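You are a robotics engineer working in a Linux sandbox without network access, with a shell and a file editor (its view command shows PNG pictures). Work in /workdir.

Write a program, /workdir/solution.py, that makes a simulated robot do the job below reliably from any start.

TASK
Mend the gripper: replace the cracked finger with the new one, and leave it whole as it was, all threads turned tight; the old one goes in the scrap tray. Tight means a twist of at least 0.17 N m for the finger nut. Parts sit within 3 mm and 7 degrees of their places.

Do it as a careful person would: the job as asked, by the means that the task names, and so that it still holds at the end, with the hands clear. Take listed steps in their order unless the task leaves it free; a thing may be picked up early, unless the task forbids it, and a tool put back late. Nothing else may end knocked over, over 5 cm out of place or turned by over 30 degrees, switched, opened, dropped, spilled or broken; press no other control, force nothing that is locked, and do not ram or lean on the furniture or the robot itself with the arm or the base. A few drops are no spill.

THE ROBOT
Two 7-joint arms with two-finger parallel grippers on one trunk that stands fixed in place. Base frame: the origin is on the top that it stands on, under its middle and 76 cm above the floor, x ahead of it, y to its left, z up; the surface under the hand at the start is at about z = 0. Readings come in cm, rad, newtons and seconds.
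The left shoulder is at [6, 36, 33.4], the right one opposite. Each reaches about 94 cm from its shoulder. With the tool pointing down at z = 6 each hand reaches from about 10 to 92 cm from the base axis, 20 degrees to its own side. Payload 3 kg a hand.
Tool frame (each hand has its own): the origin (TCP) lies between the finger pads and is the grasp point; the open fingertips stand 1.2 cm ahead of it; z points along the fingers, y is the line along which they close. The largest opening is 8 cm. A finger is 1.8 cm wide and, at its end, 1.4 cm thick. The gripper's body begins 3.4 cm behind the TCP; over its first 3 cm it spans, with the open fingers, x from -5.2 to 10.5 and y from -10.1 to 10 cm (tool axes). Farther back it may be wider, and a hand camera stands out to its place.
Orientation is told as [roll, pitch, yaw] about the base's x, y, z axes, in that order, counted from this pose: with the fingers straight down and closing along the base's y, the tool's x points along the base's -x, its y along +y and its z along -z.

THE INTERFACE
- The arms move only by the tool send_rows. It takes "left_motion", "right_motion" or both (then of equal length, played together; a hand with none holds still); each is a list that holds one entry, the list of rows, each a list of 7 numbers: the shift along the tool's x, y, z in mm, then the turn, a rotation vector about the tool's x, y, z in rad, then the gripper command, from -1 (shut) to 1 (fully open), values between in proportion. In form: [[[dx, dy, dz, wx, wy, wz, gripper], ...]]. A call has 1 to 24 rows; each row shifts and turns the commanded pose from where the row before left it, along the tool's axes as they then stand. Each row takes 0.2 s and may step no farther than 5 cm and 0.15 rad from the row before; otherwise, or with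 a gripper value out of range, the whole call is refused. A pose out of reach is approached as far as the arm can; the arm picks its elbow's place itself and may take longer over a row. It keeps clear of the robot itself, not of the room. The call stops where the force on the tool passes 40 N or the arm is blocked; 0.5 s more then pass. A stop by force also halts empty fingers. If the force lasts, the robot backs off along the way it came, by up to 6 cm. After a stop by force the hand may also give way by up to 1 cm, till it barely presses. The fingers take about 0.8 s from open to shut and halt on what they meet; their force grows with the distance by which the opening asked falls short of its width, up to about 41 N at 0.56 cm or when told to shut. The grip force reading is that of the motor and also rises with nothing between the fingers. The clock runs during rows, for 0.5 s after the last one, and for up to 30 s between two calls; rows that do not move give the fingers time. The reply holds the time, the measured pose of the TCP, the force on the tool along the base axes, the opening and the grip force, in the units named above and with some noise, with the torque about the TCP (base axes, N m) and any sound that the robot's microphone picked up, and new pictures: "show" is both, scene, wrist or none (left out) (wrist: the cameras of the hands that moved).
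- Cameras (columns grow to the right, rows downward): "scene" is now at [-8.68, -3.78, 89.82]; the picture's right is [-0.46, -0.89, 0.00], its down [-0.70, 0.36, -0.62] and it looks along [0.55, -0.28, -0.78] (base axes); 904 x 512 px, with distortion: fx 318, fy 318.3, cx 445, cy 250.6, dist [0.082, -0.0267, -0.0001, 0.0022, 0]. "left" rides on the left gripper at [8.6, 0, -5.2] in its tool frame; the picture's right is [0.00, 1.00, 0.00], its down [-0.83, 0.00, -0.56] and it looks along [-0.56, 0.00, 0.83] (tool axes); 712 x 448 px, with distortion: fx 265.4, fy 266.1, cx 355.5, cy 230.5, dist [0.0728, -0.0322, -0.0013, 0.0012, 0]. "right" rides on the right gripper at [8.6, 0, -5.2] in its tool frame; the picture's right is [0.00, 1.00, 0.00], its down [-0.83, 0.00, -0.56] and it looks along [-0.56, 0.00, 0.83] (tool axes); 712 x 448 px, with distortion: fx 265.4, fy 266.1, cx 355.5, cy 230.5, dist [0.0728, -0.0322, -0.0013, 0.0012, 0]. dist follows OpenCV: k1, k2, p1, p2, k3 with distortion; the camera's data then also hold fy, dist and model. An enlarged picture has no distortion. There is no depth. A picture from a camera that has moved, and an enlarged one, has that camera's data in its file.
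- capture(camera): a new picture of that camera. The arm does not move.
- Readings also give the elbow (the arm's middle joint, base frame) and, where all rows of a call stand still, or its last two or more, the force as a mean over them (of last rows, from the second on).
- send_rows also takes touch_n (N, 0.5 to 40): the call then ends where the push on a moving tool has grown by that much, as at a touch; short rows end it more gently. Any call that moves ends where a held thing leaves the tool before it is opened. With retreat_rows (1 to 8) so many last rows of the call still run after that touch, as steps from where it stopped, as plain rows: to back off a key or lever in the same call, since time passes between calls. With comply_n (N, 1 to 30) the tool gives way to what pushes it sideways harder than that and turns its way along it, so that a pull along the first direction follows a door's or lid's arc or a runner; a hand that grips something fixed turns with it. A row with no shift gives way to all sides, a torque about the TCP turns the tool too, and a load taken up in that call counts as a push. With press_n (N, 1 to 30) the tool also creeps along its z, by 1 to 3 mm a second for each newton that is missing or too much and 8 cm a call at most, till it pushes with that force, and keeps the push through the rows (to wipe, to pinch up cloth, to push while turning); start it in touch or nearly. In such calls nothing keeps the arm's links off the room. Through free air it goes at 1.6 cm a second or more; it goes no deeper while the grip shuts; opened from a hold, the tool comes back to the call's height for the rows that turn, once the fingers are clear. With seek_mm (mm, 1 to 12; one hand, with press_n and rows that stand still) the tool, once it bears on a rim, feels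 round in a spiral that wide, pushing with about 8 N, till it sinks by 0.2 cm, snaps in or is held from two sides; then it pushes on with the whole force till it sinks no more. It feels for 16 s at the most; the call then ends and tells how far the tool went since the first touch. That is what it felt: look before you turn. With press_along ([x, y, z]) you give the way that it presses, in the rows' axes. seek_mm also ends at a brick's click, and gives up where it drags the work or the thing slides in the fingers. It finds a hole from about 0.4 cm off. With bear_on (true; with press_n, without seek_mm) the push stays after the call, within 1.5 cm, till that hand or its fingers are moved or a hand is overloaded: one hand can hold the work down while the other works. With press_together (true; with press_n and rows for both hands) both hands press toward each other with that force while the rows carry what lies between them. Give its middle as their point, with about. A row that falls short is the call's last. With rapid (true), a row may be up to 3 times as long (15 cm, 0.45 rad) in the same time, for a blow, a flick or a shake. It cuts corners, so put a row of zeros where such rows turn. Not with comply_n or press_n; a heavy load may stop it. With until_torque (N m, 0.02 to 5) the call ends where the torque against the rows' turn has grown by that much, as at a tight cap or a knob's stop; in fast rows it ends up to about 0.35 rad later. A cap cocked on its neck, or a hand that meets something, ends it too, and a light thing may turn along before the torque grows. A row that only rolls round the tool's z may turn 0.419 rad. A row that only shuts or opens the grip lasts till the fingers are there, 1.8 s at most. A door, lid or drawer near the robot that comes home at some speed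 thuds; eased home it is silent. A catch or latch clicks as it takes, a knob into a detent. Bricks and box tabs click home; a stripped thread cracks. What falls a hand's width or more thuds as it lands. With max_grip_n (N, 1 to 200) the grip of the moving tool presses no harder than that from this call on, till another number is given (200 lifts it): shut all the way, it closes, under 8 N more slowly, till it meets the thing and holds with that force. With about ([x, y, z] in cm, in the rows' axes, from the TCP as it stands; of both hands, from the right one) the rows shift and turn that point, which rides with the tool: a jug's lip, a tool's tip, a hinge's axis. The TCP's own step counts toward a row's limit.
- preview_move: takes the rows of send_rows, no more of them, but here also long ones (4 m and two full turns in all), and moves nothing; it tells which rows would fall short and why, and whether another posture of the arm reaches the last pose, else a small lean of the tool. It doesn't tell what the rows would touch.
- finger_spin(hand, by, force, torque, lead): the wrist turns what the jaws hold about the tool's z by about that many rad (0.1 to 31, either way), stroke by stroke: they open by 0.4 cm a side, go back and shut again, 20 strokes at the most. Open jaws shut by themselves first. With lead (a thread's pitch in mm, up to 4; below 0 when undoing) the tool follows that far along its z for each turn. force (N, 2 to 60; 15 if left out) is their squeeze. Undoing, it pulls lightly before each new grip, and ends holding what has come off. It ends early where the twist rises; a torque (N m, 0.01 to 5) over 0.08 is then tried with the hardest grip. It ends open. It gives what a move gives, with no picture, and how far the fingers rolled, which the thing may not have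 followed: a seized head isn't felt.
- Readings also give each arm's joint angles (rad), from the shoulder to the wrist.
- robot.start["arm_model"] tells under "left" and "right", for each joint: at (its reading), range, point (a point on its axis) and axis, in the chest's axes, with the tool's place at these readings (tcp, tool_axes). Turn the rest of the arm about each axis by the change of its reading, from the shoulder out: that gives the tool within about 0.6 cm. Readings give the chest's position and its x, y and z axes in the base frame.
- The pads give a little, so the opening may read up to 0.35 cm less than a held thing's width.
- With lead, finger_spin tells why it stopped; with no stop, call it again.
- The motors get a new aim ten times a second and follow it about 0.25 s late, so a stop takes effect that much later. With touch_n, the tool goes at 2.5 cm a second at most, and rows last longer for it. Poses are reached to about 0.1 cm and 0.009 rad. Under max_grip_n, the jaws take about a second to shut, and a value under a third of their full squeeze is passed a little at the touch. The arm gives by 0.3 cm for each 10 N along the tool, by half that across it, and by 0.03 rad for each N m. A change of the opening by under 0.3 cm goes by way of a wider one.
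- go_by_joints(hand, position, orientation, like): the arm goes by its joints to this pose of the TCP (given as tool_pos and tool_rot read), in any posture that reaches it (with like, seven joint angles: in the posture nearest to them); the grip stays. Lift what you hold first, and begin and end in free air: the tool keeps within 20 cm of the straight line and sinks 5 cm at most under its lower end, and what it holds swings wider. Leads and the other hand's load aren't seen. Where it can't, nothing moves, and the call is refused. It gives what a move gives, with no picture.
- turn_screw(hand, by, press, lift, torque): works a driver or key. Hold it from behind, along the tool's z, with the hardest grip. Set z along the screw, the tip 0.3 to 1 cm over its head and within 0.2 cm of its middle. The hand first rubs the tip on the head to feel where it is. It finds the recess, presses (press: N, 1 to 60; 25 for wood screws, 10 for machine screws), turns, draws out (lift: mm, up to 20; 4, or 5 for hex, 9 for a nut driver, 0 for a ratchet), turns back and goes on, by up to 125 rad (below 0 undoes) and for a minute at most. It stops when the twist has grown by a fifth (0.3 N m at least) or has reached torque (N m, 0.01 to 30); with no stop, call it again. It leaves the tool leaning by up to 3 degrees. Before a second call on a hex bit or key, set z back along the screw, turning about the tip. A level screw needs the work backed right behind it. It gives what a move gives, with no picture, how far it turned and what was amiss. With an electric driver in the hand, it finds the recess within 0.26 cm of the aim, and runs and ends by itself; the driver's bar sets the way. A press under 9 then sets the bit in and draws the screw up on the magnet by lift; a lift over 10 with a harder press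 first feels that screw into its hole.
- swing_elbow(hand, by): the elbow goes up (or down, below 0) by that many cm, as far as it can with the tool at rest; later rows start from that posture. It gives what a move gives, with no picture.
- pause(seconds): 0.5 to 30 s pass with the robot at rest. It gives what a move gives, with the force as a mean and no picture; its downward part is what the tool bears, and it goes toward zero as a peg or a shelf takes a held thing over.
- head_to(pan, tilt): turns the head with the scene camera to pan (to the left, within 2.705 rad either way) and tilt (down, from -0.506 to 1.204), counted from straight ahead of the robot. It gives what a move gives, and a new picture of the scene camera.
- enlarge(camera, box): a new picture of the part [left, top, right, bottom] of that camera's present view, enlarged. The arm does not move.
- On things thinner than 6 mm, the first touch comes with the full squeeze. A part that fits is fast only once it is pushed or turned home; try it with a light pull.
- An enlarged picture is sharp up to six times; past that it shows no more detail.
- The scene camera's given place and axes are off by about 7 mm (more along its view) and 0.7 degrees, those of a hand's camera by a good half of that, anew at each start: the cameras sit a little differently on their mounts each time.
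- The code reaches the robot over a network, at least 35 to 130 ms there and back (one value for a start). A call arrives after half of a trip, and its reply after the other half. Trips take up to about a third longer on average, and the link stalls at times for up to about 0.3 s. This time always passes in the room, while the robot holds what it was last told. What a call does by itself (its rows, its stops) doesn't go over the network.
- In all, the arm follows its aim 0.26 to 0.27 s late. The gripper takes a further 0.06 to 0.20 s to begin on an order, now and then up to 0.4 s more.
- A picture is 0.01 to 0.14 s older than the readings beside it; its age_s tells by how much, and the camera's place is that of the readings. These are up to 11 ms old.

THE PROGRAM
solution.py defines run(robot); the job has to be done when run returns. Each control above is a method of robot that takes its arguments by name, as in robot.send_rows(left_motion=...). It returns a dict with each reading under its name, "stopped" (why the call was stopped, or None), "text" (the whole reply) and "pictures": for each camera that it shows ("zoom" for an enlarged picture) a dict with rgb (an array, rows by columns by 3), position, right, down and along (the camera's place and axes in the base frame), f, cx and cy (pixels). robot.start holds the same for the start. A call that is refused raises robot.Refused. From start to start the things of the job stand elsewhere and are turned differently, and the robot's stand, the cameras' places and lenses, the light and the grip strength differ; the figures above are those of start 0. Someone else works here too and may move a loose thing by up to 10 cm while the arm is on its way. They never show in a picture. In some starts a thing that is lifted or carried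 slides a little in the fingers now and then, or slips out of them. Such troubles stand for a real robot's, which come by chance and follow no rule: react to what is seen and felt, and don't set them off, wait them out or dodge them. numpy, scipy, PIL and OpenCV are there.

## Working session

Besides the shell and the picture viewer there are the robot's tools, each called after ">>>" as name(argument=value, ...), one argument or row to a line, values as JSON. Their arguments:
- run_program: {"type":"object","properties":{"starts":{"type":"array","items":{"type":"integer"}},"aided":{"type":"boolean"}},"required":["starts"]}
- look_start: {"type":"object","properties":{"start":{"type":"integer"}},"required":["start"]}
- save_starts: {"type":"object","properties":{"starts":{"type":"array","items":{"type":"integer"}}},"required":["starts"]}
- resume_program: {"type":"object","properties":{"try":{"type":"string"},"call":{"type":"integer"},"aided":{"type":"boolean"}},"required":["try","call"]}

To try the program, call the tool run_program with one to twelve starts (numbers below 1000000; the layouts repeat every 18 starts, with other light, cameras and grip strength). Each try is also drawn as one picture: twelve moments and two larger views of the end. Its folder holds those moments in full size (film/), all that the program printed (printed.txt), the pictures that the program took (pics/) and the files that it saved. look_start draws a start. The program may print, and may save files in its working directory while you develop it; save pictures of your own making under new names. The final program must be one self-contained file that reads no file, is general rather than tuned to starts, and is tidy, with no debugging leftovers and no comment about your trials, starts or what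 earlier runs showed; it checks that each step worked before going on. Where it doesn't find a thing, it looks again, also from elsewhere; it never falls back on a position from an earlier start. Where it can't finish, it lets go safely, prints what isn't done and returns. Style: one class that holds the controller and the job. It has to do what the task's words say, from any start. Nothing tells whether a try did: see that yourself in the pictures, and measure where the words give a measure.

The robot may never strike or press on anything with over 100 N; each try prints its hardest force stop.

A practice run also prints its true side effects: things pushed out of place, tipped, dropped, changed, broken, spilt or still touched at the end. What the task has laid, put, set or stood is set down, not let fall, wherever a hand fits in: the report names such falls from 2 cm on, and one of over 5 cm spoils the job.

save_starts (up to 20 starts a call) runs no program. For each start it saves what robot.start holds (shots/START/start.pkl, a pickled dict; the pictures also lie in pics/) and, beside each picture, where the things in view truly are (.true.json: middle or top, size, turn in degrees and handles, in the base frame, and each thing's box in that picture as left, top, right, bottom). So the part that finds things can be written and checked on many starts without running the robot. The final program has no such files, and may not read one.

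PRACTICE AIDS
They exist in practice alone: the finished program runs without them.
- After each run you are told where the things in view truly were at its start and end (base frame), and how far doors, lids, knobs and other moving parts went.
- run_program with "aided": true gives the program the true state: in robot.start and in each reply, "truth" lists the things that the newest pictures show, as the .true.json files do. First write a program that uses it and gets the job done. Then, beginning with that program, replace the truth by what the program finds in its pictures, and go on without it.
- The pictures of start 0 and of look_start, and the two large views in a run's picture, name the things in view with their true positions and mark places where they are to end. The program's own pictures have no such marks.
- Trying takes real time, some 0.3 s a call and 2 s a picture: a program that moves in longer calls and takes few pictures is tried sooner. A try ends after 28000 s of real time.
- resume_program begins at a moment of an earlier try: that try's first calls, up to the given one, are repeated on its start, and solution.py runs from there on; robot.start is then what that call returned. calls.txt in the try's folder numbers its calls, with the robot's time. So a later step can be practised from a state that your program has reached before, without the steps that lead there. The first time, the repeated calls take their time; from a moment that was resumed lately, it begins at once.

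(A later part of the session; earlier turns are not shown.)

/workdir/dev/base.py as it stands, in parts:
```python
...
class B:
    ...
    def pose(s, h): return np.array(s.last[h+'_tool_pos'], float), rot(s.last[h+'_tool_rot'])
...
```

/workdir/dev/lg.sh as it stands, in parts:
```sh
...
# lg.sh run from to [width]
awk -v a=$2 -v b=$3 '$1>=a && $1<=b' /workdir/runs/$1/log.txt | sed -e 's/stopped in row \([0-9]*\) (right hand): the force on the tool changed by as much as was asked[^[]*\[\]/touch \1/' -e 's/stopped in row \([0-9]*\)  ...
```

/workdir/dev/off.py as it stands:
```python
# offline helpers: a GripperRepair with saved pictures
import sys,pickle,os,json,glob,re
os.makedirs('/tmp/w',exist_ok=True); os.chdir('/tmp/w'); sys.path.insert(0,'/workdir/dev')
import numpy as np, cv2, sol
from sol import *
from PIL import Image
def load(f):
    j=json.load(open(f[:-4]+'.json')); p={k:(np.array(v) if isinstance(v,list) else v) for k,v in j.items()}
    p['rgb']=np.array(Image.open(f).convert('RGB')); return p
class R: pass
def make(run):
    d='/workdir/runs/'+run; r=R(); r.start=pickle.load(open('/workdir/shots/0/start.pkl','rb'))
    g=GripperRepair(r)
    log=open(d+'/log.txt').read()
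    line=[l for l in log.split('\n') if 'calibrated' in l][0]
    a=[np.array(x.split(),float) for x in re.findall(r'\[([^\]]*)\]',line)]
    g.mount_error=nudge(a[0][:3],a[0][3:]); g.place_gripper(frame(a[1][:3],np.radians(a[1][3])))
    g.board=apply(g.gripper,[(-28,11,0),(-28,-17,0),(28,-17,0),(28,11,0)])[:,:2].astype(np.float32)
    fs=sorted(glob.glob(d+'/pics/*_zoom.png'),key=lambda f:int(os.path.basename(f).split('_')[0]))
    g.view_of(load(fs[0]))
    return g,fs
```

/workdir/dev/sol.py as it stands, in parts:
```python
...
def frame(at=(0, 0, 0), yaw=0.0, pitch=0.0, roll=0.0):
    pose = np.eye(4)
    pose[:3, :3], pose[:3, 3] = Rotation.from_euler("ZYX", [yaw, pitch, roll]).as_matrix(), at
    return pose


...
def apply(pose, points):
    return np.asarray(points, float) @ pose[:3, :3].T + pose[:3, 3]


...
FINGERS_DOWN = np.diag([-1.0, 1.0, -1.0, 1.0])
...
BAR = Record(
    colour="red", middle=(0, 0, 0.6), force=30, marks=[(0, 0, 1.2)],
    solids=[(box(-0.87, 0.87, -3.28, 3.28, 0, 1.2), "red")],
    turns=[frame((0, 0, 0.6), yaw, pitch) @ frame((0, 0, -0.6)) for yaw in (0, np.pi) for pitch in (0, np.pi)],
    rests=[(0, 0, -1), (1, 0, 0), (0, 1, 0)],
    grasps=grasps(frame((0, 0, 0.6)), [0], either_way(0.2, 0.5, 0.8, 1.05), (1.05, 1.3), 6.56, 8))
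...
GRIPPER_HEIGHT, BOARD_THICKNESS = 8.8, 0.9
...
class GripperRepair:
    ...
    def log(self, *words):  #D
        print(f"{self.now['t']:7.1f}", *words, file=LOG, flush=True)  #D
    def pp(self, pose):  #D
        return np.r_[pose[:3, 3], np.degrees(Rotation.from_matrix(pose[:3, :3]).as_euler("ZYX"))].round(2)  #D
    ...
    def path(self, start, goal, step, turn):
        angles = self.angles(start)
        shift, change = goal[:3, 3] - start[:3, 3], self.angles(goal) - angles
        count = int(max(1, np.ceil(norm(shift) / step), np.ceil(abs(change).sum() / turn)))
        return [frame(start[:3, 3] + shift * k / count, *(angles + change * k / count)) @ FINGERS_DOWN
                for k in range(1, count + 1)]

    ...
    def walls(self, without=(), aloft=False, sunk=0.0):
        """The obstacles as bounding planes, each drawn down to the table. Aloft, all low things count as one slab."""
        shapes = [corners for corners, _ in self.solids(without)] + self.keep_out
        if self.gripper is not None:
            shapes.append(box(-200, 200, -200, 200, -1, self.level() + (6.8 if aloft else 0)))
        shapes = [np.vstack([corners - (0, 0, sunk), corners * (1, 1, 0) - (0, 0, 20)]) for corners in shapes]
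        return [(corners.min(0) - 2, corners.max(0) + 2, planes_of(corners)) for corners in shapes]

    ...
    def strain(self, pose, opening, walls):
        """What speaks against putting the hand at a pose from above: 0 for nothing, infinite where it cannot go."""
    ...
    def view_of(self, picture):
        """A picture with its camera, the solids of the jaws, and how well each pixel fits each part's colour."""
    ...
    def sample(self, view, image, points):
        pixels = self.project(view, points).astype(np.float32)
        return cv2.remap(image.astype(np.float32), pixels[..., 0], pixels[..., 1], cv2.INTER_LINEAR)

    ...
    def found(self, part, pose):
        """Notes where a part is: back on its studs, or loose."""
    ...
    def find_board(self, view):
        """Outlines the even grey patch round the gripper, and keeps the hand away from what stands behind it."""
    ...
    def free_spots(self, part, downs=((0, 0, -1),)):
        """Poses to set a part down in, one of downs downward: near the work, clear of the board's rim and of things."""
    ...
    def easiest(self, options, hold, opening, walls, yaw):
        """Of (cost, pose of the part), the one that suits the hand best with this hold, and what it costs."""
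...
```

```bash
cd /workdir && cat > /tmp/w/t3.py <<'EOF'
import sys,time; sys.path.insert(0,'/workdir/dev')
from off import *
GripperRepair.log=lambda self,*a: print(*a)
g,fs=make('018_start6')
g.find_board(g.view_of(load(fs[0])))
g.found(g.tray,frame((39.6,-41.7,0.9),np.radians(45)))
print([l for l in open('/workdir/runs/018_start6/log.txt') if 'FOUND' in l])
g.new.state='loose'; g.new.pose=frame((63.94,-15.3,0.88),np.radians(-97))
for n,p in zip(g.nuts,((74.4,-19,0.88),(72.55,-25.9,0.88))): n.state='loose'; n.pose=frame(p)
g.aim=frame((57,-21,21))@FINGERS_DOWN
sp=g.free_spots(g.bar)
print([(round(c,2),apply(inv(g.gripper),p[:3,3])[:2].round().tolist()) for c,p in sp[::8]])
for gr in BAR.grasps:
    print(g.pp(gr.pose@FINGERS_DOWN), [round(g.strain(g.bar.pose@t@gr.pose,8,g.walls()),2) for t in BAR.turns[::2]], round(g.easiest(sp,inv(gr.pose),8,g.walls([g.bar],sunk=0.15),0.8)[0],2))
EOF
python3 /tmp/w/t3.py 2>&1 | sed 's/np.float64//g' | cut -c1-900
```

```text
  board [[-28.0, 1.0], [-28.0, -17.0], [27.5, -17.0], [27.5, 1.0]] 1.0
['   48.1   FOUND new finger loose [ 64.25 -13.51   3.16] [ 64.07 -15.39   1.03 -96.58  -2.24   1.  ]\n', '  353.4   FOUND finger nut loose [ 71.47 -27.23   2.68] [ 71.48 -27.24   0.88 -22.88  -0.67  -0.13]\n']
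[((1.39), [6.0, -12.0]), ((1.39), [4.0, -12.0]), ((1.41), [2.0, -12.0]), ((1.42), [0.0, -12.0]), ((1.44), [-2.0, -12.0]), ((1.47), [-4.0, -12.0]), ((1.5), [-6.0, -12.0]), ((1.53), [-8.0, -12.0])]
[ 0.21  0.    1.63  0.   11.46  0.  ] [inf, inf] inf
[ 0.26  0.    1.87  0.   11.46  0.  ] [inf, inf] inf
[ -0.21   0.     1.63   0.   -11.46   0.  ] [inf, inf] 1.73
[ -0.26   0.     1.87   0.   -11.46   0.  ] [inf, inf] 1.71
[ 0.5   0.    1.52  0.   28.65  0.  ] [inf, inf] 1.96
[ 0.62  0.    1.74  0.   28.65  0.  ] [inf, inf] 1.96
[ -0.5    0.     1.52   0.   -28.65   0.  ] [inf, inf] inf
[ -0.62   0.     1.74   0.   -28.65   0.  ] [inf, inf] 2.41
[ 0.75  0.    1.33  0.   45.84  0.  ] [inf, inf] inf
[ 0.93  0.    1.51  0.   45.84  0.  ] [inf, inf] 2.56
[ -0.75   0.     1.33   0.   -45.84   0.  ] [inf, inf] inf
[ -0.93   0.     1.51   0.   -45.84   0.  ] [inf, inf] inf
[ 0.91  0.    1.12  0.   60.16  0.  ] [inf, inf] inf
[ 1.13  0.    1.25  0.   60.16  0.  ] [inf, inf] inf
[ -0.91   0.     1.12   0.   -60.16   0.  ] [inf, inf] inf
[ -1.13   0.     1.25   0.   -60.16   0.  ] [inf, inf] inf
```

```bash
cd /workdir && python3 dev/mj.py 3 640 runs/018_start6/pics/*_zoom.png 2>/dev/null >/dev/null; cat dev/mj.py; ls runs/018_start6/pics | head -5; f(){ ls runs/018_start$1/pics/*zoom.png | sort -t/ -k4 -n | head -1; }; python3 dev/mj.py 3 640 $(f 6) $(f 2) $(f 3) shots/6/pics/*scene.png shots/2/pics/*scene.png shots/3/pics/*scene.png
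```

```text
import sys,glob,cv2,numpy as np,os
# mj.py cols width file-globs...
cols,w=int(sys.argv[1]),int(sys.argv[2])
fs=[f for p in sys.argv[3:] for f in sorted(glob.glob(p))]
ims=[]
for f in fs:
    im=cv2.imread(f); s=min(w/im.shape[1], w*0.8/im.shape[0]); im=cv2.resize(im,None,fx=s,fy=s,interpolation=cv2.INTER_AREA)
    c=np.zeros((int(w*0.8)+1,w+1,3),np.uint8); c[:im.shape[0],:im.shape[1]]=im
    cv2.putText(c,'/'.join(f.split('/')[-2:])[-42:],(3,14),0,0.45,(0,0,0),3); cv2.putText(c,'/'.join(f.split('/')[-2:])[-42:],(3,14),0,0.45,(0,255,255),1)
    ims.append(c)
while len(ims)%cols: ims.append(np.zeros_like(ims[0]))
cv2.imwrite('/workdir/pics/m.png',np.vstack([np.hstack(ims[i:i+cols]) for i in range(0,len(ims),cols)]))
print(len(fs))
000_left.json
000_left.png
000_right.json
000_right.png
000_scene.json
6
```

View /workdir/pics/m.png

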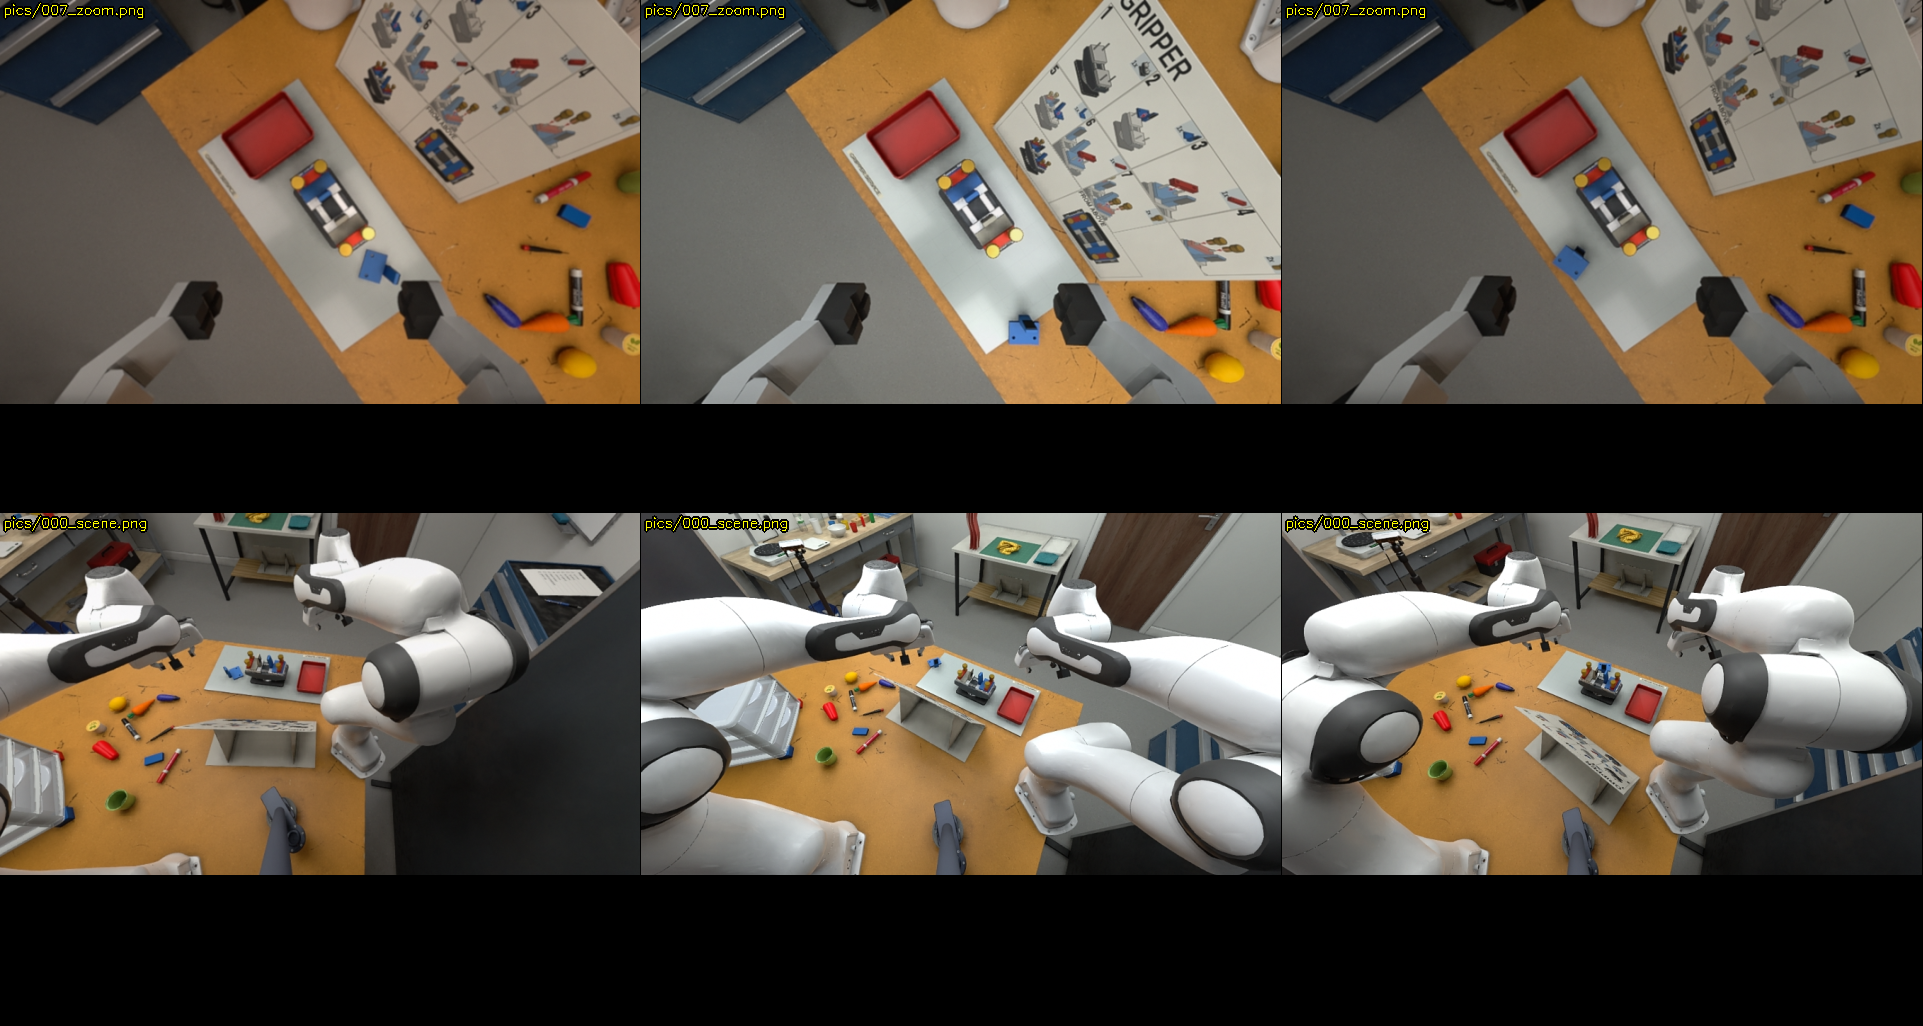

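```bash
cd /workdir && cat > /tmp/w/t4.py <<'EOF'
import sys,time; sys.path.insert(0,'/workdir/dev')
from off import *
GripperRepair.log=lambda self,*a: print(*a)
ims=[]
for s in [6,2,3,1,9,13]:
    g,fs=make(f'018_start{s}')
    v=g.view_of(load(fs[0])); cell=0.5
    grid = apply(g.gripper, np.stack(np.meshgrid(*[np.arange(-90, 91) * cell] * 2, [-GRIPPER_HEIGHT]), -1)[:, :, 0])
    soft=cv2.GaussianBlur(v.rgb,(0,0),1)+10
    red,blue=np.log(soft[...,0]/soft[...,1])-g.white[0],np.log(soft[...,2]/soft[...,1])-g.white[1]
    h=g.sample(v,np.hypot(red,blue),grid); L=g.sample(v,v.rgb[...,1],grid)
    rgb=np.dstack([g.sample(v,v.rgb[...,c],grid) for c in (2,1,0)])
    col=np.vstack([rgb,np.dstack([np.clip(h*400,0,255)]*3)]).astype(np.uint8)
    ims.append(col); print(s,g.white,[ (round(float(h[90+2*vv,90+2*uu]),2),int(L[90+2*vv,90+2*uu])) for uu,vv in ((0,-12),(0,9),(20,9),(-26,9),(24,-15),(0,13),(0,-18),(0,-25),(0,30))])
cv2.imwrite('/workdir/pics/m.png',cv2.resize(np.hstack(ims),None,fx=1.7,fy=1.7))
EOF
python3 /tmp/w/t4.py 2>&1 | sed 's/np.float..//g' | cut -c1-900
```

```text
6 ((0.07424617), (-0.075073585)) [(0.06, 143), (0.04, 173), (0.05, 171), (0.04, 125), (0.05, 178), (0.62, 115), (0.59, 104), (0.01, 95), (0.07, 32)]
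2 ((0.0015632206), (-0.04350643)) [(0.05, 176), (0.05, 202), (0.05, 200), (0.05, 155), (0.05, 239), (0.44, 117), (0.56, 136), (0.0, 123), (0.01, 158)]
3 ((0.025774078), (-0.05448234)) [(0.05, 131), (0.05, 157), (0.05, 154), (0.06, 125), (0.05, 177), (0.65, 111), (0.56, 99), (0.0, 94), (0.04, 59)]
1 ((0.05698473), (-0.008453805)) [(0.05, 156), (0.04, 191), (0.04, 189), (0.05, 143), (0.06, 200), (0.61, 133), (0.56, 114), (0.0, 107), (0.04, 173)]
9 ((0.029847614), (-0.04578438)) [(0.06, 149), (0.05, 171), (0.05, 168), (0.05, 131), (0.05, 203), (0.65, 124), (0.58, 112), (0.0, 103), (0.04, 96)]
13 ((0.03307908), (-0.075844616)) [(0.06, 133), (0.04, 206), (0.04, 208), (0.05, 146), (0.05, 222), (0.61, 141), (0.59, 119), (0.0, 112), (0.55, 103)]
```

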